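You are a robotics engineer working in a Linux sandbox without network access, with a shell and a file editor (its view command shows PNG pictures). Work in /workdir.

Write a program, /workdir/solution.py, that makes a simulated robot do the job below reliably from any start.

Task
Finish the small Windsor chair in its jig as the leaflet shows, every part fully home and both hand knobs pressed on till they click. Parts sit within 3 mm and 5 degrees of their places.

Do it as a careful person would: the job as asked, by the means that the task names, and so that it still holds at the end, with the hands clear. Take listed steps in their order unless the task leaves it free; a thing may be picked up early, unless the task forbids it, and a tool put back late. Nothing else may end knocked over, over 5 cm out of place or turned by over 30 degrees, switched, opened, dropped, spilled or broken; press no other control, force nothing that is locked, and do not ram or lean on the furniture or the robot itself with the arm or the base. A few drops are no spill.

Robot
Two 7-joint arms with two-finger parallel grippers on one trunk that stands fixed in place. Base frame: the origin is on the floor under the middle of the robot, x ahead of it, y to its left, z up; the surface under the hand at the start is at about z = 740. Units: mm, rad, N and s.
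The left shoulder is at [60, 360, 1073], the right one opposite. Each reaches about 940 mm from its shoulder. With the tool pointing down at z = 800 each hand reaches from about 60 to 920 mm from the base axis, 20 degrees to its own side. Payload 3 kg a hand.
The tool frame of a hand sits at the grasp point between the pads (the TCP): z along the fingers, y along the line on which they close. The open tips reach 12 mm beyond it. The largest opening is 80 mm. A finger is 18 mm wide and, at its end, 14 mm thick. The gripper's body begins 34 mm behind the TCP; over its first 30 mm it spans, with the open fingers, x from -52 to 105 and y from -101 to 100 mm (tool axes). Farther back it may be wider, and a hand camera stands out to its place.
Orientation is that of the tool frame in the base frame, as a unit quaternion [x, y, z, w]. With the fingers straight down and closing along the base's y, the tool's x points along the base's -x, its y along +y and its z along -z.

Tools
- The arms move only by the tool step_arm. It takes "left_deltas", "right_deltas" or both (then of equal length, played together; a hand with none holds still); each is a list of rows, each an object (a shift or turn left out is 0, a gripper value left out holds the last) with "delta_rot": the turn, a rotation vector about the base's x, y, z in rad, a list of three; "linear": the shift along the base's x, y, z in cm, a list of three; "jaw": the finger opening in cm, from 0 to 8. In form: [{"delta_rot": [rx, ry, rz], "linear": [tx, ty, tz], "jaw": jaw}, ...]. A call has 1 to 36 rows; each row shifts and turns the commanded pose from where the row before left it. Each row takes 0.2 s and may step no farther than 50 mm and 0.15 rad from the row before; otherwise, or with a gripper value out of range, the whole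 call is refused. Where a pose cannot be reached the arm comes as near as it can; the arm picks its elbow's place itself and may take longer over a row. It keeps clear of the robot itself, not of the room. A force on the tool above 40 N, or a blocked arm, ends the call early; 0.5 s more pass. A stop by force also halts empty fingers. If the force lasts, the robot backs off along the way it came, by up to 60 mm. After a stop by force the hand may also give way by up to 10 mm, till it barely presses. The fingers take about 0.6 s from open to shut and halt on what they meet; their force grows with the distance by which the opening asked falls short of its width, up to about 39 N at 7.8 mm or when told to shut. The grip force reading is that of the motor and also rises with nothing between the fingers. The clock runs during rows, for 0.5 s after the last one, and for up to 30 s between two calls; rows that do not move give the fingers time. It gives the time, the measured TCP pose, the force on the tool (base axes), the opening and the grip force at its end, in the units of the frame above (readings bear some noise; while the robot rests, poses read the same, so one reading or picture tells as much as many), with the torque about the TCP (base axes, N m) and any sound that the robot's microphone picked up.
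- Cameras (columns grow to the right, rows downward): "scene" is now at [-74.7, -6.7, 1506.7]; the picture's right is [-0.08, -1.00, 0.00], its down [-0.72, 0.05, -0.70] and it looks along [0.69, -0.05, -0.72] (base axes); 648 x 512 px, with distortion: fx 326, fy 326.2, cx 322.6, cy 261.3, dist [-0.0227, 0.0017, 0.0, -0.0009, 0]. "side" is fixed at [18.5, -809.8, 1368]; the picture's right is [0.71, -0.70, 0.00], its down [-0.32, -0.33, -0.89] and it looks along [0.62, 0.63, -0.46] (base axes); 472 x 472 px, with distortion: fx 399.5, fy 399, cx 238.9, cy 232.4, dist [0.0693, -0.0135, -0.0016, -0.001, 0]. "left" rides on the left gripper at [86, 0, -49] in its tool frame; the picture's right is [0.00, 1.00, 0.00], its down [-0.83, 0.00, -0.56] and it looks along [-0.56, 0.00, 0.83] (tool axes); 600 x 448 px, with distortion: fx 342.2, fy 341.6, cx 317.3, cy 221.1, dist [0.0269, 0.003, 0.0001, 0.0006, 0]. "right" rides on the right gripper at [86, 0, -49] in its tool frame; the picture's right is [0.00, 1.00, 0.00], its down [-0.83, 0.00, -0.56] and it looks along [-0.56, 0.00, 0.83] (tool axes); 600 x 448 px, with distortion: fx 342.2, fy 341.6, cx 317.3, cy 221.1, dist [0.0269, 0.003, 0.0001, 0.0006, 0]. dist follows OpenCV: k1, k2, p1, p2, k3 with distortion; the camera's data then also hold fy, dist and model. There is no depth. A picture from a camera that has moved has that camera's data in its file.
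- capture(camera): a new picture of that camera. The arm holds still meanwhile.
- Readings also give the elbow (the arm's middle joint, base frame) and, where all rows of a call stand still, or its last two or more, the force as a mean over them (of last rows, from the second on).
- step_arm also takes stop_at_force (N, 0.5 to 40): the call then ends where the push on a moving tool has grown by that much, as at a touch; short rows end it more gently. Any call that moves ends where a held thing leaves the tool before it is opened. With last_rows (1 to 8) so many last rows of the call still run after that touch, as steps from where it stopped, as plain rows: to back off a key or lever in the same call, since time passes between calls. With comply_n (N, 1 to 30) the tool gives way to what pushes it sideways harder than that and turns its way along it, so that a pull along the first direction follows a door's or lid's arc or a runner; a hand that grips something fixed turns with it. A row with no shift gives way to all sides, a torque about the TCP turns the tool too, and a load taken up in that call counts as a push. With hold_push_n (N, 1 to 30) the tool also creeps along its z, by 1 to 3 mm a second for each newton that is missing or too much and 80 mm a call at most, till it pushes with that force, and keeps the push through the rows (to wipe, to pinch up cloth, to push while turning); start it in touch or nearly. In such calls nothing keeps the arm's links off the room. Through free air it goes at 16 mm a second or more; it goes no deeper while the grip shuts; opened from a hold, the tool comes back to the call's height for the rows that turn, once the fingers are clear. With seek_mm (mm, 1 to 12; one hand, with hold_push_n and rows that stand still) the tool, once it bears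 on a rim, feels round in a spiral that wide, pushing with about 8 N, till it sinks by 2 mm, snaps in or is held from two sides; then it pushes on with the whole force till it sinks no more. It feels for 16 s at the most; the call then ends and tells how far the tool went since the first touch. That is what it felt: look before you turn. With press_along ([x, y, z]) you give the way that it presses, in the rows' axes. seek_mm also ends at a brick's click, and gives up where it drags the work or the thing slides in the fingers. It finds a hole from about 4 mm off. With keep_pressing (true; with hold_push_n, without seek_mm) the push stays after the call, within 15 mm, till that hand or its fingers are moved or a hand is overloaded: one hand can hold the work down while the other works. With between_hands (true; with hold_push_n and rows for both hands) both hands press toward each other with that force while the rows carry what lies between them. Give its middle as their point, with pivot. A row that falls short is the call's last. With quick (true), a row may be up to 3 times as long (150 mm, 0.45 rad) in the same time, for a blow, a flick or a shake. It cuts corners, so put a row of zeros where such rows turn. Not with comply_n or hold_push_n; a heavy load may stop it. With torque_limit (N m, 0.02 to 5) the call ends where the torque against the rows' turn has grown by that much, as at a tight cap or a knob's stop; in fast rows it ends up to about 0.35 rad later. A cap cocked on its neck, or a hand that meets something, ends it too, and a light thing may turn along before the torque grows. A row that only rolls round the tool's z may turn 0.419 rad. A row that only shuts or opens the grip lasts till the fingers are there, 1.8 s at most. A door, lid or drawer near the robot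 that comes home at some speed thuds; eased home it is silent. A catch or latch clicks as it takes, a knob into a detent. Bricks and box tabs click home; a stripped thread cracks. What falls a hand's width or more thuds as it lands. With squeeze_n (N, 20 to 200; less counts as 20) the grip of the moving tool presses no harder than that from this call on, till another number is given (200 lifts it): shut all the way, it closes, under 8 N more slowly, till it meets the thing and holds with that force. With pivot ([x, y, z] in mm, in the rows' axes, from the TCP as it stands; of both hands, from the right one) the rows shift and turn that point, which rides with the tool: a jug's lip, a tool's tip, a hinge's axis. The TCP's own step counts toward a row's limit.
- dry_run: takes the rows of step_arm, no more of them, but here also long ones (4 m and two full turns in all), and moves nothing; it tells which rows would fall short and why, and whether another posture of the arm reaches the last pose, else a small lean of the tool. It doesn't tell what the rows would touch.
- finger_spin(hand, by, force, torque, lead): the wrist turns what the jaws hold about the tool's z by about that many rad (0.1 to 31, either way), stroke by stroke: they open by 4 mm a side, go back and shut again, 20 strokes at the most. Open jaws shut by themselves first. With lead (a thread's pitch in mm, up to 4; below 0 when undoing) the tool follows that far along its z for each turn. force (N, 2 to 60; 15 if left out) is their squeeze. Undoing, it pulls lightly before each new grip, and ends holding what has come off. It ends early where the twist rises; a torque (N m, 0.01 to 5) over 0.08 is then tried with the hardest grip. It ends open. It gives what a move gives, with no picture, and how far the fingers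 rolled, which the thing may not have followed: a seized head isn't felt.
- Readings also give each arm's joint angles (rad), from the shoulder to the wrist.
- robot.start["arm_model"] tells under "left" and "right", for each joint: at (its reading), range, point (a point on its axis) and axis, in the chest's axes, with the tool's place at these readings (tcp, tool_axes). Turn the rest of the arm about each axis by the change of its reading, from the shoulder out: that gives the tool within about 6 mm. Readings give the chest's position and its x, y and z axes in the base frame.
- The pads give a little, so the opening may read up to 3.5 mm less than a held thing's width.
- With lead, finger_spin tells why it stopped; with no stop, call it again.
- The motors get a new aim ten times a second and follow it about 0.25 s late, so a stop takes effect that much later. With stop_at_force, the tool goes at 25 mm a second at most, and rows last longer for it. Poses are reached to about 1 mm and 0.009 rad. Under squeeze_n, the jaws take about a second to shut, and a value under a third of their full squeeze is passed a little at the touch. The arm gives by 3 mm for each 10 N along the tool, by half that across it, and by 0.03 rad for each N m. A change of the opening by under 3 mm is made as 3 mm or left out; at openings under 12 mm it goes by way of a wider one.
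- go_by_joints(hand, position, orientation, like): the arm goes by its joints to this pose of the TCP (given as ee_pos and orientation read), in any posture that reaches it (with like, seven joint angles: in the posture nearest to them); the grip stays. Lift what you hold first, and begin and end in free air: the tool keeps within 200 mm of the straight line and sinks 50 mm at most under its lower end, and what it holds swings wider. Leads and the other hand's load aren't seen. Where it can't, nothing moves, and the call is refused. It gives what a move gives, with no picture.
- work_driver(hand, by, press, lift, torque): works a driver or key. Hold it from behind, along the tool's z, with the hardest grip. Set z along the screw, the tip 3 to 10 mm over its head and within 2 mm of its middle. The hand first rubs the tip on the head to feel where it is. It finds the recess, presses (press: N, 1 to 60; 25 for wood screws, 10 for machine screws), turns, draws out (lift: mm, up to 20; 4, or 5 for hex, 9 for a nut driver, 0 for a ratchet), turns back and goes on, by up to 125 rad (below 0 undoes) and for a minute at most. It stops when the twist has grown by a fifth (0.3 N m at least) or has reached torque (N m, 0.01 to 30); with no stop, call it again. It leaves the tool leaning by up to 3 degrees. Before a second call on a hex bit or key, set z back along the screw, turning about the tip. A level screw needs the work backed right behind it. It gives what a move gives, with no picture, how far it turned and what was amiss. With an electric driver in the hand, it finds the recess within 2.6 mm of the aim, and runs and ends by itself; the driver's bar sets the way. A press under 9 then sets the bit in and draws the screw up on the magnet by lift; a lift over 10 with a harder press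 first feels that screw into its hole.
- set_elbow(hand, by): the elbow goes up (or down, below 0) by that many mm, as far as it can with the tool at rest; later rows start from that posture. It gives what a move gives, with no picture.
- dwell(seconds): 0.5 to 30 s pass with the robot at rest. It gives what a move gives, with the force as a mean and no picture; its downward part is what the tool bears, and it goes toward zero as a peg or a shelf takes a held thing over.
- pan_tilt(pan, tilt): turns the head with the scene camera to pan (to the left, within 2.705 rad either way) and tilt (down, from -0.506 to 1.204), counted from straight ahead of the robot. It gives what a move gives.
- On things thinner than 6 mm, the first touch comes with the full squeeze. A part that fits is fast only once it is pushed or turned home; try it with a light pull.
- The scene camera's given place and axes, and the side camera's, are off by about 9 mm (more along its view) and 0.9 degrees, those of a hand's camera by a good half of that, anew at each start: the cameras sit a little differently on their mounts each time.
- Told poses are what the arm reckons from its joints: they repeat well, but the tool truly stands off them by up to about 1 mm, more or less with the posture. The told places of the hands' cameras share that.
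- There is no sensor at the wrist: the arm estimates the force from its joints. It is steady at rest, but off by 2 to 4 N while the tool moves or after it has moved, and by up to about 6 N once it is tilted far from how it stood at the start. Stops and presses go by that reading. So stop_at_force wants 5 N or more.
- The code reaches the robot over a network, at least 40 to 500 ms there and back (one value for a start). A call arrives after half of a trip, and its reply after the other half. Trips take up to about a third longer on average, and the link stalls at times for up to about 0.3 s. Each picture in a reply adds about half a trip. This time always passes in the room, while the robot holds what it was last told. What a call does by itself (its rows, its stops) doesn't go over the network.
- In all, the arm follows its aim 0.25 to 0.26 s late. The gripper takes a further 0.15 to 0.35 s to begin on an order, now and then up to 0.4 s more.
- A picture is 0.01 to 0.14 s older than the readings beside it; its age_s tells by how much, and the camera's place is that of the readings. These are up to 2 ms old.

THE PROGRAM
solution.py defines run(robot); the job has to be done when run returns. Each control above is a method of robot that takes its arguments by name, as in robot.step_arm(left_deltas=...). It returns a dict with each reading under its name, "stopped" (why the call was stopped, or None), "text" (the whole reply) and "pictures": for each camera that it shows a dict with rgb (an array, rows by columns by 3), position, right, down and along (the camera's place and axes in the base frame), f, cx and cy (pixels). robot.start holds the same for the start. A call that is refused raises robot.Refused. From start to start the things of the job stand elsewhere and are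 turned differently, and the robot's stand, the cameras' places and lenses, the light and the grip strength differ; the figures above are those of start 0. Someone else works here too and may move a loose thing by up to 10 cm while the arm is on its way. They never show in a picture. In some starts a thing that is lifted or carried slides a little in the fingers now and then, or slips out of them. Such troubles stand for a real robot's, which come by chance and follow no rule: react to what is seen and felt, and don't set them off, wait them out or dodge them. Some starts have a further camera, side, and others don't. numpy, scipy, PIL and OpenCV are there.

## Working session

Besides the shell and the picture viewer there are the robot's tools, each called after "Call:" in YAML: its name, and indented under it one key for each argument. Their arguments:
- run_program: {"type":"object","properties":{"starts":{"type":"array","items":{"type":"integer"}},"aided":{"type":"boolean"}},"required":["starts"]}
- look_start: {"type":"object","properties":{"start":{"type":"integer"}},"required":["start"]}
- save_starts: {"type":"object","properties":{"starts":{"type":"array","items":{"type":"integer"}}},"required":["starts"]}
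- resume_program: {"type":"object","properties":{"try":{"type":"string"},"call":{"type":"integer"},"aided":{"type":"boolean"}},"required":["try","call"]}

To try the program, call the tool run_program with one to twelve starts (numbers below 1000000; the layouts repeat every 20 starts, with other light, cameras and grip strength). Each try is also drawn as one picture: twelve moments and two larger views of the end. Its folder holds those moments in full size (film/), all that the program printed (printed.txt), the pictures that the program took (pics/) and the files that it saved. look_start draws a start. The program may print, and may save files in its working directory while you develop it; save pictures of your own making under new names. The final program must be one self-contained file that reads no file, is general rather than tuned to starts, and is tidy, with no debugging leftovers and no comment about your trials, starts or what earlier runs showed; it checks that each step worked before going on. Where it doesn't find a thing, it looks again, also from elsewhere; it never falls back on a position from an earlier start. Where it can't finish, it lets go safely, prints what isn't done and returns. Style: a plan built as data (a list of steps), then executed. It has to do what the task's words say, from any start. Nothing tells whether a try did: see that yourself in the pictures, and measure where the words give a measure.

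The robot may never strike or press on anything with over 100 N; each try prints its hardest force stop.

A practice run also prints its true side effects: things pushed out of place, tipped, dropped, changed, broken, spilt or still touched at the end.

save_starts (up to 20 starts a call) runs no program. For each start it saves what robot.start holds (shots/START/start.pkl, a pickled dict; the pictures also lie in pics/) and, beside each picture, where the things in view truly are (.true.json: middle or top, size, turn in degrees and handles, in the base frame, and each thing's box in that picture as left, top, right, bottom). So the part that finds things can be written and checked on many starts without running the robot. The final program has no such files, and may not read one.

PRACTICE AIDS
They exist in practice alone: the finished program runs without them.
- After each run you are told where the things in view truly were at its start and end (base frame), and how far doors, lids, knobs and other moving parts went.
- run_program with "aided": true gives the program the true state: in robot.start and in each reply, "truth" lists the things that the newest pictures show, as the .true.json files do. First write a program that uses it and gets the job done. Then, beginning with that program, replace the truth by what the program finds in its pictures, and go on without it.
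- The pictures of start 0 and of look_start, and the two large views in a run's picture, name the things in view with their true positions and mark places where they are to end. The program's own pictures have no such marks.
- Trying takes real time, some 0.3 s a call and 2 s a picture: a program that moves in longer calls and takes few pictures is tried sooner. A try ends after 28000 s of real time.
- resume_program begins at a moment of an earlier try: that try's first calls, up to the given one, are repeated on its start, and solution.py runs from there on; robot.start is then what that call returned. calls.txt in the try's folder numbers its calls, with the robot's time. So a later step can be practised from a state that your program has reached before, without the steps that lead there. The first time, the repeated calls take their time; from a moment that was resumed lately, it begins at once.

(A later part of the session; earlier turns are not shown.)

```bash
cd /workdir && ls && wc -l src/*.py && cat mk.sh && cat ed.py && cat dev.py
```

```text
ba0.pkl
ba0.py
base.py
bench.pkl
bench.py
bench2.py
bench3.py
bench_old.pkl
chairs.pkl
crop.py
dev.py
drops.py
ed.py
feas.py
feat.py
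final.py
final_run.py
hook.py
last.sh
m1.py
m2.py
m3.py
m4.py
m5.py
mk.sh
mkbench.py
mont.py
pics
plan_all.py
res.sh
runs
seg.sh
shots
sol_031.py
solution.py
src
src_017
src_019
src_022
src_024
src_026
src_028
src_030
src_032
src_033
src_old
start0
stats.py
t.py
t1.py
t2.py
tab.sh
tr.py
v
vis.py
x1.py
x2.py
x3.py
x4.py
x5.py
x6.py
x7.py
x8.py
xr.py
xs.py
   189 src/a_geom.py
   227 src/b_kit.py
   269 src/c_vision.py
   336 src/d_arm.py
    28 src/e_cal.py
   229 src/f_plan.py
   417 src/g_shop.py
   459 src/h_job.py
    72 src/z_dbg.py
  2226 total
#!/bin/bash
cat /workdir/src/[a-y]_*.py /workdir/src/z_dbg.py $1 > /workdir/solution.py
def sub(f,a,b):
    s=open('/workdir/src/'+f).read(); assert s.count(a)==1,(f,a,s.count(a)); open('/workdir/src/'+f,'w').write(s.replace(a,b))
def cut(f,a,b,new):
    """replace from a up to (not including) b"""
    s=open('/workdir/src/'+f).read(); assert s.count(a)==1,(f,a,s.count(a)); i=s.index(a); j=s.index(b,i+1) if b else len(s)
    open('/workdir/src/'+f,'w').write(s[:i]+new+s[j:])
import pickle,glob,sys,time,os
_src=''.join(open(f).read() for f in sorted(glob.glob('/workdir/src/[a-z]_*.py')))
open('/tmp/all_src.py','w').write(_src)
exec(compile(_src,'/tmp/all_src.py','exec'))
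np.set_printoptions(suppress=True,linewidth=200,precision=2)
def ld(f):
    r=pickle.load(open(f,'rb')); return list(r['pictures'].values())[0] if 'pictures' in r else r
DBG['log']='print'
def ps_(p): return '%s yaw %.2f z-axis %s'%(np.round(p.p,2),p.yaw,np.round(np.degrees(p.R[:2,2]),2))
def overlay(v,items,s=4,pad=15):
    px=[v.project(p(sh.points)) for sh,p in items]; px=np.concatenate(px); H,W=v.rgb.shape[:2]
    a=np.clip(px.min(0)-pad,0,[W-9,H-9]).astype(int); b=np.clip(px.max(0)+pad,a+8,[W,H]).astype(int)
    im=cv2.resize(np.clip(v.rgb[a[1]:b[1],a[0]:b[0],::-1],0,255).astype(np.uint8),None,fx=s,fy=s,interpolation=cv2.INTER_CUBIC)
    for sh,p in items:
        P,n,f,w=v.edges(sh,p,1.5)
        for q,ww,g in zip(v.project(p(P)),w,f):
            cv2.circle(im,tuple(np.round(((q-a+.5)*s-.5)*8).astype(int).tolist()),8,(0,255,0) if ww>.5 and np.linalg.norm(q-g)<.9 else (0,0,255),-1,cv2.LINE_AA,3)
    return im[::-1,::-1]
def sheet(ims,out,width=1600):
    rows=[[]]
    for i in ims:
        i=i[:,:width]
        if rows[-1] and sum(j.shape[1] for j in rows[-1])+i.shape[1]>width: rows.append([])
        rows[-1].append(i)
    R=[]
    for r in rows:
        h=max(i.shape[0] for i in r); x=np.hstack([np.pad(i,((0,h-i.shape[0]),(0,0),(0,0))) for i in r]); R.append(x)
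    w=max(x.shape[1] for x in R)
    cv2.imwrite(out,np.vstack([np.pad(x,((0,0),(0,w-x.shape[1]),(0,0))) for x in R]))
def ortho(v,z,area,res):
    P=np.stack(np.broadcast_arrays(np.arange(area[1],area[0],-res)[:,None],np.arange(area[3],area[2],-res)[None],z),-1)
    uv=v.project(P); return (v.sample(v.rgb,uv)*v.shows(P)[...,None]).astype(np.uint8)[:,:,::-1].copy()

class FakeRobot:
    start={}
def shop_at(f):
    sh=Workshop(FakeRobot()); load_state(sh,f); return sh
def rgb(v): return v.rgb.astype(np.uint8)[::-1,::-1,::-1]
def cost(shape,pose,views):
    e=[]
    for v in views:
        E=v.edges(shape,pose,1.5); r=((v.project(pose(E[0]))-E[2])*E[1]).sum(1); e.append(np.minimum(r*r,1)*E[3]+(1-E[3]))
    return np.concatenate(e).mean()
def tune(make,p0,pose,views,step,freedom=FLAT):
    p=np.array(p0,float)
    for it in range(3):
        for k in range(len(p)):
            c=[]
            for d in (-2,-1,0,1,2):
                q=p.copy(); q[k]+=d*step[k]/(1+it); sh=make(*q); po,_=fit(sh,pose,views,freedom,reach=3); c.append((cost(sh,po,views),d,q,po))
            _,_,p,pose=min(c,key=lambda c:c[:2])
    return p,round(float(cost(make(*p),pose,views)),2),ps(pose)
import re
def events(run,pat):
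    """(dir, step name, call, line) of log lines"""
    for f in sorted(glob.glob(f'runs/{run}/log.txt')):
        name=None
        for l in open(f):
            m=re.search(r'== (.*?) (left|right) ',l)
            if m: name=m.group(1)
            if re.search(pat,l) and l[0]=='[': yield os.path.dirname(f),name,int(l[1:].split()[0]),l
HOMES={s.name:s for s in PLAN}
def upright(v,at,w,z0,z1,res=0.1):
    d=unit((at-v.pose.p)*(1,1,0)); r=np.cross(d,Z)
    P=at+np.arange(-w,w,res)[None,:,None]*r+np.arange(z1,z0,-res)[:,None,None]*Z
    return v.sample(v.rgb,v.project(P),cv2.INTER_CUBIC).clip(0,255).astype(np.uint8)[:,:,::-1].copy()
def cases(run,what,kinds):
    for f in sorted(glob.glob(f'runs/{run}/case*.pkl')):
        c=pickle.load(open(f,'rb'))
        if c['what']!=what or c['kind'] not in kinds: continue
        d=os.path.dirname(f); vs=[]
        for tag,po,dep in c['views']:
            v=lv(f'{d}/{tag}.pkl'); v.pose=Pose(*po); v.depth=cv2.imdecode(dep,-1).astype(np.float32); vs.append(v)
        if c['backdrop']: vs.append(vs[1].less(lv(f"{d}/{c['backdrop']}.pkl")))
        yield f[5:].replace('_start',':').replace('case','').replace('.pkl',''),KINDS[c['kind']],Pose(*c['tool']),Pose(*c['expected']),Pose(*c['pose']),vs
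```

```bash
cd /workdir && cat src/e_cal.py && cat src/d_arm.py
```

```text
def calibrate(views):
    """From several pictures of the four leg ends: how the camera sits on its mount, and where the robot stands."""
    scale = np.array([5, 5, 10, 0.01, 0.01, 0.01, 20, 20, 20, 0.001, 0.001, 0.1])
    found = []
    for view in views:
        _, guess = search(DISCS.stencil(2, 0), [view], (-45, 45, -45, 45), np.arange(-10, 11, 2), 1.5)[0]
        seat, _ = fit(DISCS, guess, [view], (10, 10, 15, 0.02, 0.02, 0.05), 8)
        seat, share = fit(DISCS, seat, [view], FREE, 3)
        if share > 0.6:
            found.append((view, view.project(seat(LEG_ENDS))))
    if len(found) < 5:
        raise Trouble("the leg ends on the seat can't be made out")
    guess = found[0][0].told * found[0][0].pose.inverse()

    def solution(q):
        return Pose().nudged(q[:6] * scale[:6]), guess.nudged(q[6:] * scale[6:])

    def errors(q):
        mount, seat = solution(q)
        return np.concatenate([(v.project(seat(LEG_ENDS), v.told * mount) - seen).ravel() / 0.5
                               for v, seen in found] + [q])
    solved = least_squares(errors, np.zeros(12), loss="soft_l1")
    if np.median(np.abs(solved.fun)) > 1.5:
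        raise Trouble("the pictures of the seat don't agree")
    mount, seat = solution(solved.x)
    return mount, seat.inverse()


# ---------------------------------------------------------------- hands

CAMERA = Pose((86, 0, -49), np.array([[0, 1, 0], [-0.8264, 0, -0.5631], [-0.5631, 0, 0.8264]]).T)
BODY = np.array([[(-21, 21), (-102, 102), (-66, -34)], [(-32, 32), (-104, 104), (-112, -66)],
                 [(-53, -20), (-17, 17), (-82, -42)], [(76, 109), (-15, 15), (-82, -47)],
                 [(20, 80), (-8, 8), (-97, -62)], [(-45, 45), (-26, 26), (-295, -105)],
                 [(-36, 36), (-36, 36), (-295, -105)], [(-26, 26), (-45, 45), (-295, -105)],
                 [(-28, 28), (0, 92), (-148, -108)]], float)
UPPER_ARM, FOREARM, WRIST_OFFSET, HAND_LENGTH, ELBOW_KINK = 326.6, 392.8, 88.0, 207.0, 0.2116
# Balls round the forearm, as (back from the wrist, toward its flat side, radius).
FOREARM_BALLS = np.array([(0, 0, 60), (0, 75, 56), (95, 75, 50), (180, 45, 56), (265, 10, 64), (370, 0, 85)], float)


@cache
def ball(radius):
    return Shape([lathe(list(radius * heading(np.arange(-60.0, 61, 30))[:, 1::-1]), sides=10)], spacing=25)


def hand_boxes(opening):
    """The hand as blocks in its tool frame: two finger tips, two finger roots, then the body."""
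    w = opening / 2
    return np.concatenate([[[(-9, 9), (w, w + 14), (-12, 12)], [(-9, 9), (-w - 14, -w), (-12, 12)],
                            [(-10, 10), (w + 6, w + 26), (-34, -12)], [(-10, 10), (-w - 26, -w - 6), (-34, -12)]], BODY])


@cache
def hand_shape(opening):
    return Shape([box(*b) for b in hand_boxes(opening)], spacing=14)


def aimed(target, azimuth, elevation, distance, aside=0.0, ahead=0.0):
    """The tool pose from which the hand's camera looks down at a target."""
    R = hand_axes(azimuth, 55.7 - elevation)
    eye = np.asarray(target, float) - R @ CAMERA.R @ (aside, ahead, distance)
    return Pose(eye - R @ CAMERA.p, R)


MOVED = "isn't where it was"


class Hopeless(Exception):
    """The job can't be finished."""


class Trouble(Exception):
    """Something didn't go as planned; it is worth another try."""


class Blocked(Trouble):
    """A hand can't get to where it should."""


class Bumped(Trouble):
    """A hand has met something on its way."""


class Lost(Trouble):
    """A part isn't where it was thought to be."""

    def __init__(self, thing, how=MOVED):
        super().__init__(f"the {thing.kind.name} {how}")
        thing.lost, thing.measured = True, False


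class Fallen(Lost):
    """A part is lost and may lie any way up."""

    def __init__(self, thing, how):
        super().__init__(thing, how)
        thing.fallen = True


@dataclass
class Load:
    """What a hand holds: the thing, its pose in the tool's frame and its width between the fingers."""
    thing: object
    pose: Pose
    width: float


@dataclass
class Posture:
    """How an arm stands: its wrist and elbow, the direction of its forearm and that of the forearm's flat side."""
    wrist: np.ndarray
    elbow: np.ndarray
    forearm: np.ndarray
    flat: np.ndarray

    @property
    def centres(self):
        return self.wrist + FOREARM_BALLS[:, :2] @ np.array([-self.forearm, self.flat])

    @property
    def balls(self):
        return [(ball(radius), Pose(centre)) for centre, radius in zip(self.centres, FOREARM_BALLS[:, 2])]


class Hand:
    """One arm with its gripper and camera. All poses are in the seat's frame, in which the robot stands at base."""

    def __init__(self, robot, side, readings):
        self.robot, self.side, self.readings = robot, side, readings
        self.sign = 1 if side == "left" else -1
        self.base, self.mount, self.seat_hues = Pose(), Pose(), None
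        self.rest = Pose((450, 450 * self.sign, 1150), hand_axes(0))
        self.load = None
        self.failures = []
        self.clicked = False

    def reading(self, name):
        return np.array(self.readings[f"{self.side}_{name}"], float)

    @property
    def model(self):
        return self.readings["arm_model"][self.side]

    @property
    def pose(self):
        return self.base * Pose(self.reading("ee_pos"), Rotation.from_quat(self.reading("orientation")).as_matrix())

    @property
    def opening(self):
        return float(self.reading("opening"))

    @property
    def force(self):
        return self.base.R @ self.reading("contact_force")

    @property
    def shoulder(self):
        return self.base((60, 360 * self.sign, 1073))

    @property
    def shape(self):
        return hand_shape(round(self.opening))

    @property
    def bulk(self):
        """The hand, its forearm and its load, as (shape, pose) pairs."""
        carried = [(self.load.thing.shape, self.pose * self.load.pose)] if self.load else []
        return [(self.shape, self.pose)] + self.posture.balls + carried

    def azimuth(self, pose):
        """The hand's heading, counted so that the wrist's end stops don't lie between any two of them."""
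        middle = bearing(pose.p - self.shoulder) - 45 * self.sign
        return middle + wrap(bearing(pose.R[:, 1]) - 90 - middle)

    @property
    def posture(self):
        """How the arm stands now, from its joint readings."""
        model = self.model
        link, points, axes = self.base * Pose(self.readings["chest position"]), [], []
        for point, axis, angle in zip(model["point"], model["axis"], self.reading("joint angles") - model["at"]):
            points.append(link(point))
            axes.append(link.R @ axis)
            R = turn(angle * np.array(axis))
            link = link * Pose(point - R @ point, R)
        return Posture(points[5], points[3], -self.sign * axes[4], -self.sign * axes[5])

    def posture_at(self, pose):
        """How the arm would stand in this pose with its elbow up."""
        z, shoulder = pose.R[:, 2], self.shoulder
        flange = pose.p - HAND_LENGTH * z
        out = unit((flange - shoulder) * (1, 1, 0))
        across = unit(out - z * (out @ z))
        for _ in range(4):
            line = flange - WRIST_OFFSET * across - shoulder
            length = min(max(np.linalg.norm(line), 150), UPPER_ARM + FOREARM - 0.5)
            ahead = line / np.linalg.norm(line)
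            down = unit(ahead * ahead[2] - Z)
            bend = np.arccos((length ** 2 + FOREARM ** 2 - UPPER_ARM ** 2) / (2 * length * FOREARM))
            forearm = np.cos(bend + ELBOW_KINK) * ahead + np.sin(bend + ELBOW_KINK) * down
            across = unit(forearm - z * (forearm @ z) + 0.3 * across)
        wrist = flange - WRIST_OFFSET * across
        elbow = wrist - FOREARM * (np.cos(bend) * ahead + np.sin(bend) * down)
        return Posture(wrist, elbow, forearm, self.sign * np.cross(z, across))

    def strain(self, pose):
        """How near the arm is to its limits in this pose: 0 is at ease, over 1 out of reach."""
        posture = self.posture_at(pose)
        line = posture.wrist - self.shoulder
        length, twist = np.linalg.norm(line), self.sign * (self.azimuth(pose) - bearing(pose.p - self.shoulder))
        sideways = unit((-line[1], line[0], 0))
        raised, rolled_over = np.cross(pose.R[:, 2], posture.forearm) @ sideways, self.sign * posture.flat @ sideways
        straight = 1 - angle_between(pose.R[:, 2], posture.forearm) / 25
        return max(0, (length - 650) / 55, (350 - length) / 80, (twist - 75) / 32, (-165 - twist) / 32,
                   (raised + 0.1) / 0.6, 0.98 * rolled_over, straight * (1 + rolled_over), (330 - self.base.local(pose.p)[0]) / 110)

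    def failures_near(self, pose):
        """How often the hand has lately failed in a pose much like this one."""
        return sum(pose.near(other, 80) for other in self.failures)

    def between(self, here, there, pace=45.0):
        """Evenly spaced poses that lead from here to there."""
        a, b = self.azimuth(here), self.azimuth(there)
        first = about(Z, -a) @ here.R
        rest = Rotation.from_matrix(about(Z, -b) @ there.R @ first.T).as_rotvec()
        angle = np.hypot(np.radians(b - a), np.linalg.norm(rest)) + min(np.radians(abs(b - a)), abs(rest[2]))
        n = int(max(np.linalg.norm(there.p - here.p) / pace, angle / (0.003 * min(pace, 45)))) + 1
        return [Pose(here.p + s * (there.p - here.p), about(Z, a + s * (b - a)) @ turn(s * rest) @ first)
                for s in np.arange(1, n + 1) / n]

    def through(self, poses, pace=45.0):
        path = [self.pose]
        for there in poses:
            if not path[-1].near(there, 0.05):
                path += self.between(path[-1], there, pace)
        return path

    def row(self, step):
        return {"linear": list(step[:3] @ self.base.R / 10), "delta_rot": list(step[3:] @ self.base.R)}

    def call(self, control, **arguments):
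        try:
            reply = getattr(self.robot, control)(**arguments)
        except self.robot.Refused as refusal:
            raise Trouble(f"the robot refused {control}: {refusal}") from refusal
        self.readings.update(reply)
        self.clicked |= any(sound in str(reply.get("heard")) for sound in ("snap", "click"))
        counted(self, control, reply)  #D
        return reply

    def play(self, rows, **options):
        for first in range(0, len(rows), 36):
            reply = self.call("step_arm", **{f"{self.side}_deltas": rows[first:first + 36]}, **options)
            if self.load and self.opening < 0.4 * self.load.width:
                thing = self.load.thing
                thing.pose, self.load = self.pose * self.load.pose, None
                raise Fallen(thing, "slipped out of the fingers")
            if reply["stopped"]:
                break
        return reply

    def reaches(self, *poses):
        """Asks the robot whether the hand can go through these poses."""
        path = self.through(poses)
        path = path[:-1:len(path) // 35 + 1] + path[-1:]
        rows = [self.row(a.to(b)) for a, b in zip(path, path[1:])]
        if not rows:
            return True
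        reply = self.call("dry_run", **{f"{self.side}_deltas": rows})
        short(self, path, reply)  #D
        return "fall short" not in reply["text"]

    def go(self, *poses, pace=45.0, jaw=None):
        """Moves through the poses at pace mm a row and makes sure that the hand has arrived."""
        path = self.through(poses, pace)
        if len(path) == 1 and jaw is None:
            return
        rows = [self.row(a.to(b)) for a, b in zip(path, path[1:])] + [self.row(np.zeros(6))]
        if jaw is not None:
            rows[0]["jaw"] = jaw / 10
        reply = self.play(rows)
        off = self.pose.to(path[-1])
        if reply["stopped"]:
            raise Bumped(f"the {self.side} hand was {reply['stopped']}")
        if np.linalg.norm(off[:3]) > 8 or np.linalg.norm(off[3:]) > 0.08:
            raise Blocked(f"the {self.side} hand didn't arrive")

    def follow(self, way, jaw=None):
        """Goes along a way, putting the elbow right before and after its last stretch."""
        pace = 35 if self.load else 45
        self.go(*way[:-1], pace=pace, jaw=jaw)
        self.raise_elbow()
        if not way[-1].near(way[-2], 0.05):
            self.go(way[-1], pace=pace)
            self.raise_elbow()

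    def raise_elbow(self):
        """Brings the elbow back up if it has swung aside."""
        for _ in range(2):
            posture = self.posture
            aside = (posture.elbow - self.shoulder) @ unit(np.cross(Z, posture.wrist - self.shoulder))
            if abs(aside) > 45:
                self.call("set_elbow", hand=self.side, by=300)
                note("  elbow", self.side, aside, self.reading("joint angles"), self.posture.wrist - self.posture_at(self.pose).wrist)  #D

    @property
    def winding(self):
        """How far the upper arm or the forearm has turned about itself."""
        joints = np.abs(self.reading("joint angles"))
        return max(joints[2], joints[4] - 0.9)

    def climb(self, height):
        """Goes straight up; a wrist that is bent backward gets room by a turn of the fingers toward the forearm's line."""
        for _ in range(int((height - self.pose.p[2]) / 25)):
            ease = np.cross(self.pose.R[:, 2], self.posture.forearm) * (self.reading("joint angles")[5] < -0.3)
            self.play([self.row(np.r_[25 * Z, 0.25 * ease])])
            note("  climb", self.pose.p, self.reading("joint angles"))  #D

    def unwind(self):
        """Goes to the place of rest by the joints, so that the arm is straight again; this needs free air."""
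        try:
            self.call("go_by_joints", hand=self.side, position=list(self.rest.p), like=self.model["at"],
                      orientation=list(Rotation.from_matrix(self.rest.R).as_quat()))
        except Trouble as e:  #R         except Trouble:
            note("  unwind refused", e)  #D
            self.go(self.base * self.rest)
        note("  unwound", self.side, self.reading("joint angles"))  #D

    def straight(self, by, pace):
        n = int(np.linalg.norm(by) / pace) + 1
        return [self.row(np.r_[by, 0, 0, 0] / n)] * n

    def shift(self, by, pace=45.0, **options):
        """Shifts the hand without turning it."""
        return self.play(self.straight(by, pace), **options)

    def feel(self, by, slowly=25.0):
        """Shifts the hand till it meets something, slowly over the last mm; tells whether it did."""
        last = unit(by) * min(slowly, np.linalg.norm(by))
        return bool(self.play(self.straight(by - last, 45) + self.straight(last, 2), stop_at_force=8)["stopped"])

    def settle(self, target, point=(0, 0, 0), within=0.35):
        """Shifts the hand till a point that rides with it is at the target."""
        for _ in range(3):
            off = target - self.pose(point)
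            if np.linalg.norm(off * (1, 1, 0.4)) < within:
                break
            self.shift(off)

    def grip(self, opening, **options):
        return self.play([{"jaw": opening / 10}], **options)

    def release(self, opening):
        """Opens the fingers and draws them back."""
        self.load = None
        self.grip(opening)
        self.shift(-60 * self.pose.R[:, 2], 15)

    def look(self):
        view = View(self.call("capture", camera=self.side)["pictures"][self.side], self.base, self.mount)
        view.hand, view.seat_hues = self.pose, self.seat_hues
        return view.behind([(Shape(self.shape.solids[:4]), self.pose)], 5)
```

```bash
cd /workdir && cat src/g_shop.py
```

```text
# ---------------------------------------------------------------- the workshop

BENCH_HEIGHT = 740.0
BENCH_AREA, WORK_AREA = (-320, 300, -640, 480), (-320, 260, -480, 480)
# The heights on which a fallen part may rest: the bench, the jig's foot, the block, the rack, the seat.
FLOORS = (BENCH, BENCH + 9, BENCH + 17, BENCH + 22, 0)
ALL_ROUND, HALF_ROUND, OTHER_HALF = range(0, 360, 3), range(-90, 90, 3), range(90, 270, 3)
PROPPED = (30, 30, 8, 0.08, 0.08, 0.3)

# Views as (azimuth from the shoulder's bearing, elevation, distance, aside), mirrored for the right hand.
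SEAT_VIEWS = [(40, 56, 230, 0), (40, 56, 260, 100), (40, 56, 260, -100), (60, 45, 220, 0), (10, 30, 230, 0),
              (10, 85, 210, 0), (-30, 70, 200, 0), (-40, 35, 230, 0), (-85, 55, 220, 0)]
# Views as (x, y, azimuth, elevation, distance), likewise; each further list is for what the one before didn't show.
BENCH_VIEWS = [[(-110, 60, -20, 75, 400), (40, 260, 0, 75, 460), (0, 260, -70, 65, 440), (-60, 400, 0, 75, 440)],
               [(120, 120, -80, 70, 420), (-150, 250, 20, 80, 380), (-60, 100, -40, 45, 480), (100, 380, -20, 60, 440)]]


def round_about(point, reach):
    return point[0] - reach, point[0] + reach, point[1] - reach, point[1] + reach


def settled(kind, pose):
    """The poses in which a part that seems to be here could rest squarely on the nearest floor."""
    ahead = bearing(pose.R[:, 2]) if pose.lies else pose.yaw
    rests = [rest for rest in kind.rests if rest.lies == pose.lies or kind is KNOB]
    for flat in (level(0, 0, 0, ahead + yaw) * rest for rest in rests
                 for yaw in (range(0, 360, 45 if kind is KNOB else 180) if rest.lies else [0])):
        x, y, z = pose(kind.shape.centre) - flat(kind.shape.centre)
        yield flat.shifted((x, y, min(FLOORS, key=lambda floor: abs(floor - z))))


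def best_fit(shapes, guesses, views):
    """Of (bonus, pose, freedom) guesses, the one that fits best: its score, its pose, how well it shows and in which shape."""
    return max(((share + bonus, pose, share, shape) for (bonus, guess, freedom), reach, shape in product(guesses, (5, 11), shapes)
                for pose, share in [fit(shape, guess, views, freedom, reach)]), key=lambda f: f[0])


def closest_fit(thing, views):
    """A part's pose, how well it shows and in which guise; it is taken to rest squarely unless it clearly leans."""
    guesses = [(0, thing.pose, PROPPED)] * (thing.kind is RAIL or thing.fallen or thing.holder is not None)
    if thing.kind is not RAIL:
        guesses += [(0.1, pose, FLAT) for pose in (settled(thing.kind, thing.pose) if thing.fallen else [thing.pose])]
    best = best_fit(thing.kind.guises if thing.fallen else [thing.shape], guesses, views)
    if thing.holder and best[2] < 0.7:
        upright, leans = thing.holder.pose * thing.slot, np.array([7, 14, 21]) / max(thing.shape.length, 60)
        leaning = best_fit([thing.shape], [(0, upright.nudged(np.r_[0 * Z, lean * way]), PROPPED)
                                           for lean in leans for way in heading(np.arange(0.0, 360, 45))], views)
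        best = leaning if leaning[2] > 0.8 else best
    return best[1:]


def holes_show(crest, views):
    """Whether the crest rail lies with its holes up."""
    spots = crest(BOW_CENTRE + BOW_RADIUS * heading(np.arange(-40.0, 41, 10)) + 30 * Z)
    light = np.mean([view.sample(view.rgb, view.project(spots)[None])[0].sum(1) for view in views], 0)
    note("holes", light[::2] / np.median(light[1::2]))  #D
    return np.median(light[::2]) < 0.85 * np.median(light[1::2])


class Workshop:
    """Both hands and all that is known of the bench."""

    def __init__(self, robot):
        self.robot = robot
        readings = dict(robot.start)
        self.hands = [Hand(robot, side, readings) for side in ("left", "right")]
        self.things = [Thing(SEAT, Pose()), Thing(JIG, Pose())]
        self.top = self.worker = None
        self.earlier = []

    def other(self, hand):
        return self.hands[hand is self.hands[0]]

    def loose(self, kind):
        return [thing for thing in self.things if thing.kind is kind and not thing.home]

    def standing(self, *without):
        held = [hand.load.thing for hand in self.hands if hand.load]
        return [(t.shape, t.pose) for t in self.things if not (t.lost or t in without or t in held)]

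    def room(self, hand, also=()):
        return Room(hand, self.standing() + self.other(hand).bulk + list(also))

    # ------------------------------------------------------------ getting about

    def clear_route(self, hand, goal, opening):
        """A way to the goal that keeps off the other arm even at its ends, if there is one."""
        way, arm = self.room(hand).route(goal, opening), Room(hand, self.other(hand).bulk)
        least = min(8, arm.gap(hand.pose, opening) - 2)
        return way if way and all(arm.gap(pose, opening) > least for pose in hand.through(way, 20)) else None

    def find_way(self, hand, goal, opening, parking=()):
        """A clear way to the goal; while there is none, the given hands are sent to rest one after the other."""
        way = self.clear_route(hand, goal, opening)
        for parked in parking:
            if way is None:
                self.park(parked, insist=False)
                way = self.clear_route(hand, goal, opening)
        return way

    def travel(self, hand, goal, jaw=None, insist=True):
        """Takes a hand to the goal on a clear way; if it insists, room is made for that."""
        if hand.winding > (1.8 if hand.load else 1.3):
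            self.park(hand)
        way = self.find_way(hand, goal, max(hand.opening, jaw or 0), [self.other(hand), hand] * insist)
        try:
            if way is None:
                raise Blocked(f"there is no clear way for the {hand.side} hand")
            hand.follow(way, jaw)
        except (Blocked, Bumped) as e:  #R         except (Blocked, Bumped):
            note("  barred", hand.side, e, goal.p)  #D
            hand.failures.append(goal)
            raise

    def park(self, hand, insist=True):
        """Takes a hand to its place of rest; if it insists, the other one goes first where it is in the way."""
        goal = hand.base * hand.rest
        if not hand.pose.near(goal, 10):
            if way := self.find_way(hand, goal, hand.opening, [self.other(hand)] * insist):
                with suppress(Blocked):
                    hand.follow(way)
            else:
                note("  no way to park", hand.side)  #D
                hand.climb(goal.p[2])
        if hand.winding > 0.6 or not hand.pose.near(goal, 10):
            hand.unwind()

    def make_way(self, hand):
        """Sends the other hand aside if it was the one at work till now."""
        if self.worker is self.other(hand):
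            self.park(self.worker)
        self.worker = hand

    def visit(self, hand, wish, sight, also=(), insist=True):
        """Takes a hand to a vantage, or to the next best if it can't get there."""
        for tries_left in range(4, -1, -1):
            pose = self.room(hand, also).vantage(*wish, sight)
            try:
                return hand.pose.near(pose, 5) or self.travel(hand, pose, 80, insist)
            except Blocked:
                if not tries_left:
                    raise

    def look(self, hand):
        """A picture from where the hand is, without what the other hand hides."""
        other = self.other(hand)
        return keep(hand.look().behind([(other.shape, other.pose)], 4), hand)  #R         return hand.look().behind([(other.shape, other.pose)], 4)

    def look_at(self, hand, targets, azimuth, elevation, distance, aside=0.0, without=()):
        sight = Room(hand, [t for t in self.standing(*without) if t[0] is not UNEXPLORED] + [(DISCS, Pose(BENCH * Z))])
        self.visit(hand, (targets, azimuth, elevation, distance, aside), sight)
        return self.look(hand)

    def look_round(self, hand, wishes):
        views = [self.look_at(hand, (x, y * hand.sign, BENCH), azimuth * hand.sign, *rest, without=self.things)
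                 for x, y, azimuth, *rest in wishes]
        self.park(hand)
        return views

    def bare(self, views, *without, ahead=0.0):
        """The views without what the known things hide, but for the given ones."""
        return [view.behind([t for t in self.standing(*without) if t[0] is not UNEXPLORED], ahead=ahead) for view in views]

    def sunken(self, views, *without):
        """Likewise for a fallen part, whose outline still counts where it seems to dip a little into what it lies on."""
        parts = self.standing(*without, *(thing for thing in self.things if not thing.kind))
        return [view.behind(parts) for view in self.bare(views, *without, ahead=-4)]

    # ------------------------------------------------------------ finding things

    def find_seat(self):
        """Places the seat roughly from the head's camera, then finely from each hand's."""
        for hand in self.hands:
            hand.go(hand.rest)
        height = BENCH_HEIGHT - BENCH
        for pan in (None, 0.0, 0.35, -0.35):
            if pan is not None:
                self.hands[0].call("pan_tilt", pan=pan, tilt=0.75)
            view = View(self.hands[0].call("capture", camera="scene")["pictures"]["scene"])
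            score, seat = search(SEAT.stencil(2, height) + DISCS.stencil(2, height), [view],
                                 (300, 850, -400, 400), range(-30, 31, 3))[0]
            note("seat", score, ps(seat))  #D
            if score > 0.45:
                break
        else:
            raise Trouble("the seat isn't to be seen")
        for hand in self.hands:
            hand.base = seat.shifted(height * Z).inverse()
        self.things.append(Thing(UNEXPLORED, Pose()))

    def calibrate(self, hand):
        ahead = bearing(-hand.shoulder)
        views = [self.look_at(hand, (0, 0, 0), ahead + azimuth * hand.sign, *rest) for azimuth, *rest in SEAT_VIEWS]
        hand.mount, hand.base = calibrate(views)
        plain_wood = np.array(list(product((-20, 0, 20, 60), (-20, 0, 20), [0])))
        hand.seat_hues = np.median(np.concatenate([view.colours(plain_wood) for view in views]), 0)
        note("calibrated", ps(hand.base.inverse()), hand.mount.to(Pose()))  #D

    def seek(self, shape, views, stencil, yaws, rest=Pose(BENCH * Z), freedom=FLAT, area=BENCH_AREA):
        """Places where a shape may lie, as (how well it matches, pose), the likeliest first."""
        found = []
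        for score, guess in search(stencil, views, area, yaws, count=5):
            pose, share = fit(shape, guess * rest, views, freedom)
            found.append((0.5 * (share + score), pose))
        found.sort(key=lambda f: -f[0])
        note("seek", [(round(s, 2), np.round(p.p).astype(int).tolist(), round(p.yaw)) for s, p in found[:3]])  #D
        return found

    def seek_part(self, kind, views, area=BENCH_AREA):
        """Places where a part may stand upright on the bench."""
        height, freedom = (BENCH + 8, PROPPED) if kind is RAIL else (BENCH, FLAT)
        return self.seek(kind.shape, views, kind.shape.stencil(3, height), [0] if kind is KNOB else ALL_ROUND,
                         Pose(height * Z), freedom, area)

    def credence(self, kind, pose, views):
        """How far to believe a match: the place must be free, in sight, of the part's colour and not have matched before."""
        parts = cKDTree(np.concatenate([thing.points for thing in self.things if thing.kind and not thing.lost]))
        if np.median(parts.query(pose(kind.shape.points))[0]) < 3.5:
            return 0.0
        shown, shown_before = (exposure(kind.shape, pose, some) for some in (views, self.earlier))
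        before = min(1, shown_before) * support(kind.shape, pose, self.earlier) * likeness(kind, pose, self.earlier)
        return min(1, 0.1 + 0.7 * shown) * min(1, 0.2 + likeness(kind, pose, views)) * min(1, 1.2 - before)

    def seek_fallen(self, kind, views, area):
        """Places where a fallen part may have come to rest, as (how well it matches, pose), the likeliest first."""
        area, found = np.clip(area, np.repeat(WORK_AREA[::2], 2), np.repeat(WORK_AREA[1::2], 2)), []
        props = cKDTree(np.concatenate([pose(shape.points) for shape, pose in self.standing()]))
        for floor, shape, rest in product(FLOORS, kind.guises, kind.rests):
            for yaws in (HALF_ROUND, OTHER_HALF) if rest.lies or kind.spins is not ROUND else ([0],):
                for score, place in search(shape.rest_stencil(rest, floor), views, area, yaws, count=4, earlier=self.earlier):
                    guess = place * rest.shifted(floor * Z)
                    if floor < BENCH + 12 or props.query(guess(shape.points[::3]))[0].min() < 12:
                        pose, share = fit(shape, guess, views, FLAT if floor == BENCH else PROPPED)
                        if share > 0.35 and pose(shape.points)[:, 2].min() > BENCH - 3:
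                            found.append(((0.35 * score + 0.65 * share) * self.credence(kind, pose, views), pose))
        return sorted(found, key=lambda f: -f[0])

    def seek_holder(self, shape, contents, views, before=None):
        """The likeliest place of a rack or block, judged by how well its parts show there too, and by how it stood before."""
        def filled(pose):
            return np.mean([fit(kind.shape, pose * slot, views, FLAT, 3)[1] for kind, slot in contents[::1 + len(contents) // 5]])

        places = [(match, pose * level(0, 0, 0, spin)) for (match, pose), spin
                  in product(self.seek(shape, views, shape.stencil(2, BENCH), HALF_ROUND)[:3], (0, 180))]
        return max(((0.4 * match + 0.6 * filled(pose) - 0.3 * bool(before and abs(wrap(pose.yaw - before.yaw)) > 90), pose)
                    for match, pose in places), key=lambda f: f[0])

    def take_stock(self, views):
        """Notes the large things that the views show, each hiding its place from the next."""
        for kind in (RAIL, CREST):
            match, pose = self.seek_part(kind, self.bare(views, ahead=30))[0]
            note(kind.name, match)  #D
            if match < 0.6:
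                raise Trouble(f"the {kind.name} isn't to be seen")
            self.things.append(Thing(kind.shape, pose, kind))
        for shape, contents in ((BLOCK, IN_BLOCK), (RACK, IN_RACK)):
            match, pose = self.seek_holder(shape, contents, self.bare(views, ahead=30))
            note(contents[0][0].name, match, ps(pose))  #D
            if match < 0.45:
                raise Trouble(f"the {contents[0][0].name}s aren't to be seen")
            holder = Thing(shape, pose)
            self.things += [holder] + [Thing(kind.shape, pose * slot, kind, holder, slot) for kind, slot in contents]
        foot = [(np.array([[0, 210, BENCH], [0, -210, BENCH]]), WHITE)]
        score, pose = search(foot, self.bare(views, ahead=30), (130, 400, -500, 400), range(-45, 46, 2))[0]
        note("leaflet", score, ps(pose))  #D
        if score > 0.6:
            self.things.append(Thing(LEAFLET, pose.shifted(BENCH * Z)))
        for shape, lowest, yaws in ((OTHER_KIT, 1, HALF_ROUND), (REST, 2, ALL_ROUND)):
            plinth = Shape(shape.solids[:lowest], WALNUT)
            match, pose = self.seek(plinth, self.bare(views, ahead=30), plinth.stencil(2, BENCH), yaws)[0]
            if match > 0.3:
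                self.things.append(Thing(shape, pose))
        for match, pose in self.seek_part(KNOB, self.bare(views, ahead=30)):
            if match > 0.6 and all(np.linalg.norm(pose.p - knob.pose.p) > 15 for knob in self.loose(KNOB)):
                self.things.append(Thing(KNOB.shape, level(*pose.p), KNOB))
        if len(self.loose(KNOB)) < 2:
            raise Trouble("the hand knobs aren't both to be seen")
        self.top = Delaunay(np.concatenate([pose(shape.points)[::5, :2] for shape, pose in self.standing()]))

    def survey(self):
        """Looks over the bench from both hands, and notes the parts and all else that stands there."""
        self.find_seat()
        known, views = self.things[:2], []
        for attempt, wishes in enumerate(BENCH_VIEWS):
            for hand in self.hands:
                if attempt == 0:
                    self.calibrate(hand)
                views += self.look_round(hand, wishes)
            self.things = list(known)
            try:
                self.take_stock(views)
                self.earlier = self.sunken(views)
                return
            except Trouble as missing:
                self.things, trouble = known + [Thing(UNEXPLORED, Pose())], missing
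        raise trouble

    def close_views(self, hand, things):
        """Pictures of things that stand together, from close by and from two sides."""
        points = np.concatenate([thing.points for thing in things])
        middle, size = (points.min(0) + points.max(0)) / 2, np.ptp(points, axis=0).max()
        ahead = bearing(middle - hand.shoulder)
        targets = middle + 0.3 * size * np.array([X, -X, Y, -Y])
        return [self.look_at(hand, targets, ahead + aside * hand.sign, elevation, 150 + 0.55 * size, without=things)
                for aside, elevation in [(35, 55), (-35, 55)] + [(0, 85)] * things[0].fallen]

    def inspect(self, hand, things):
        """Measures things that stand together."""
        views = self.close_views(hand, things)
        for thing in things:
            clear = (self.sunken if thing.fallen else self.bare)(views, thing)
            pose, share, shape = closest_fit(thing, clear)
            note("inspect", thing.kind.name, share, ps(pose), pose.p - thing.pose.p, [v.tag for v in views])  #D
            if share > 0.5:
                thing.pose = unrolled(pose) if pose.lies and thing.kind.spins is ROUND else pose
                thing.shape, thing.measured = shape, True
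                thing.upturned = thing.kind is CREST and thing.fallen and holes_show(pose, clear)

    def nearest_hand(self, thing):
        """The hand on a thing's side, with the other one sent aside."""
        hand = self.worker = self.hands[int(thing.points[:, 1].mean() < 0)]
        self.park(self.other(hand))
        return hand

    def lookouts(self, thing):
        """Yields ever more views, with the area that they cover: first of a thing's last place, then of the whole bench."""
        hand, spot = self.nearest_hand(thing), np.r_[thing.points[:, :2].mean(0), BENCH]
        views = [self.look_at(hand, spot, bearing(spot - hand.shoulder) + aside, elevation, 400)
                 for aside, elevation in [(35, 70), (-35, 70)] + [(0, 88)] * thing.fallen]
        yield views, round_about(spot if thing.kind.side else thing.pose.p, 180)
        for wishes in BENCH_VIEWS:
            self.park(self.worker)
            for hand in self.hands:
                views += self.look_round(hand, wishes)
            yield views, round_about(spot, 300)

    def find_holder(self, thing, views, _):
        holder, group = thing.holder, [t for t in self.things if t.holder is thing.holder]
        contents = [(t.kind, t.slot) for t in group]
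        match, pose = self.seek_holder(holder.shape, contents, self.bare(views, holder, *group, ahead=30), holder.pose)
        if match > 0.45:
            holder.pose = pose
            for t in group:
                t.pose, t.measured = pose * t.slot, False
        return match > 0.45

    def find_moved(self, thing, views, area):
        match, thing.pose = self.seek_part(thing.kind, self.bare(views), area)[0]
        return match > 0.6

    def make_out(self, thing, views):
        """How clearly a fallen part shows in close views of where it seems to be, and its pose there."""
        area = round_about(thing.pose(thing.shape.centre), 25 + 0.5 * np.ptp(thing.points, axis=0).max())
        guesses = []
        for _, pose in self.seek_fallen(thing.kind, views, area)[:8]:
            guesses += [pose] * (not any(pose.near(other, 15) for other in guesses))
        return max(((share * self.credence(thing.kind, pose, views), pose) for guess in guesses[:3] + [thing.pose]
                    for pose, share, _ in [closest_fit(replace(thing, pose=guess), views)]), key=lambda f: f[0])

    def find_fallen(self, thing, views, area):
        """Goes to the likeliest places in turn, till the part shows there from close by; the wider the search, the less clearly."""
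        places = [(match - 0.12 * (self.top.find_simplex(middle[:2]) < 0), middle, pose)
                  for match, pose in self.seek_fallen(thing.kind, self.sunken(views), area)
                  for middle in [pose(thing.shape.centre)]]
        note("TRUTH", truth(self.hands[0], thing.kind.name))  #D
        tried, best = [], (0, thing.pose)
        for match, middle, thing.pose in sorted(places, key=lambda f: -f[0]):
            if match < 0.36 or best[0] > 0.68 or len(tried) == 3 or any(np.linalg.norm(middle - other) < 40 for other in tried):
                continue
            tried.append(middle)
            note("FALLEN?", match, middle, ps(thing.pose), [v.tag for v in views])  #D
            close = self.sunken(self.close_views(self.nearest_hand(thing), [thing]))
            share, pose = self.make_out(thing, close)
            note("FALLEN close", share, pose(thing.shape.centre), ps(pose), [v.tag for v in close])  #D
            best = max(best, (0.4 * match + 0.6 * share, pose), key=lambda f: f[0])
        match, thing.pose = best
        return match > np.interp(len(views), (3, 19), (0.6, 0.52))

    def find_in_slot(self, thing):
        """Looks whether a part that fell has dropped into a free slot of its holder; if not, it no longer has one."""
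        holder, thing.holder = thing.holder, None
        taken = [t.slot for t in self.things if t.holder is holder]
        guesses = [replace(thing, pose=holder.pose * slot, holder=holder, slot=slot, fallen=False)
                   for _, slot in (IN_RACK if holder.shape is RACK else IN_BLOCK) if slot not in taken]
        views = self.bare(self.close_views(self.nearest_hand(holder), guesses))
        share, pose, slot = max(((share * self.credence(thing.kind, pose, views), pose, guess.slot) for guess in guesses
                                 for pose, share, _ in [closest_fit(guess, views)]), key=lambda f: f[0])
        note("in slot?", share, ps(pose), slot.p, [v.tag for v in views])  #D
        if share > 0.65:
            thing.pose, thing.holder, thing.slot, thing.fallen = pose, holder, slot, False
        return share > 0.65

    def refind(self, thing):
        """Finds a part that isn't where it was, or the holder in which it stands."""
        if not (thing.fallen and thing.holder and self.find_in_slot(thing)):
            find = self.find_holder if thing.holder else self.find_fallen if thing.fallen else self.find_moved
            if not any(find(thing, *lookout) for lookout in self.lookouts(thing)):
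                raise Hopeless(f"the {thing.kind.name} isn't to be seen anywhere")
        thing.lost = False

    def free_spots(self, thing, *shunned):
        """Poses in which a part may be laid on the bench, well away from the shunned things, as (cost, pose), the best first."""
        filled = self.standing(thing) + [(ball(70), Pose(t.points.mean(0))) for t in shunned]
        others = cKDTree(np.concatenate([pose(shape.points)[:, :2] for shape, pose in filled]))
        places = np.array(list(product(range(-260, 200, 25), range(-450, 451, 25))), float)
        spots = []
        for rest in (level(0, 0, BENCH, yaw) * rest for rest in thing.kind.rests if rest.lies or thing.kind.stands and rest.lean < 1
                     for yaw in (range(0, 360, 30) if rest.lies or thing.kind.spins is not ROUND else [0])):
            middle = rest(thing.shape.points)[:, :2].mean(0)
            outlines = places[:, None] + (rest(thing.shape.points[::17])[:, :2] - middle)
            gaps = others.query(outlines, distance_upper_bound=60)[0].min(1).clip(0, 60)
            costs = np.linalg.norm(places - thing.points[:, :2].mean(0), axis=1) / 400 + (60 - gaps) / 30
            free = (gaps > 15) & (self.top.find_simplex(outlines) >= 0).all(1)
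            spots += [(cost, rest.shifted(np.r_[place - middle, 0])) for cost, place in zip(costs[free], places[free])]
        return sorted(spots, key=lambda spot: spot[0])
```

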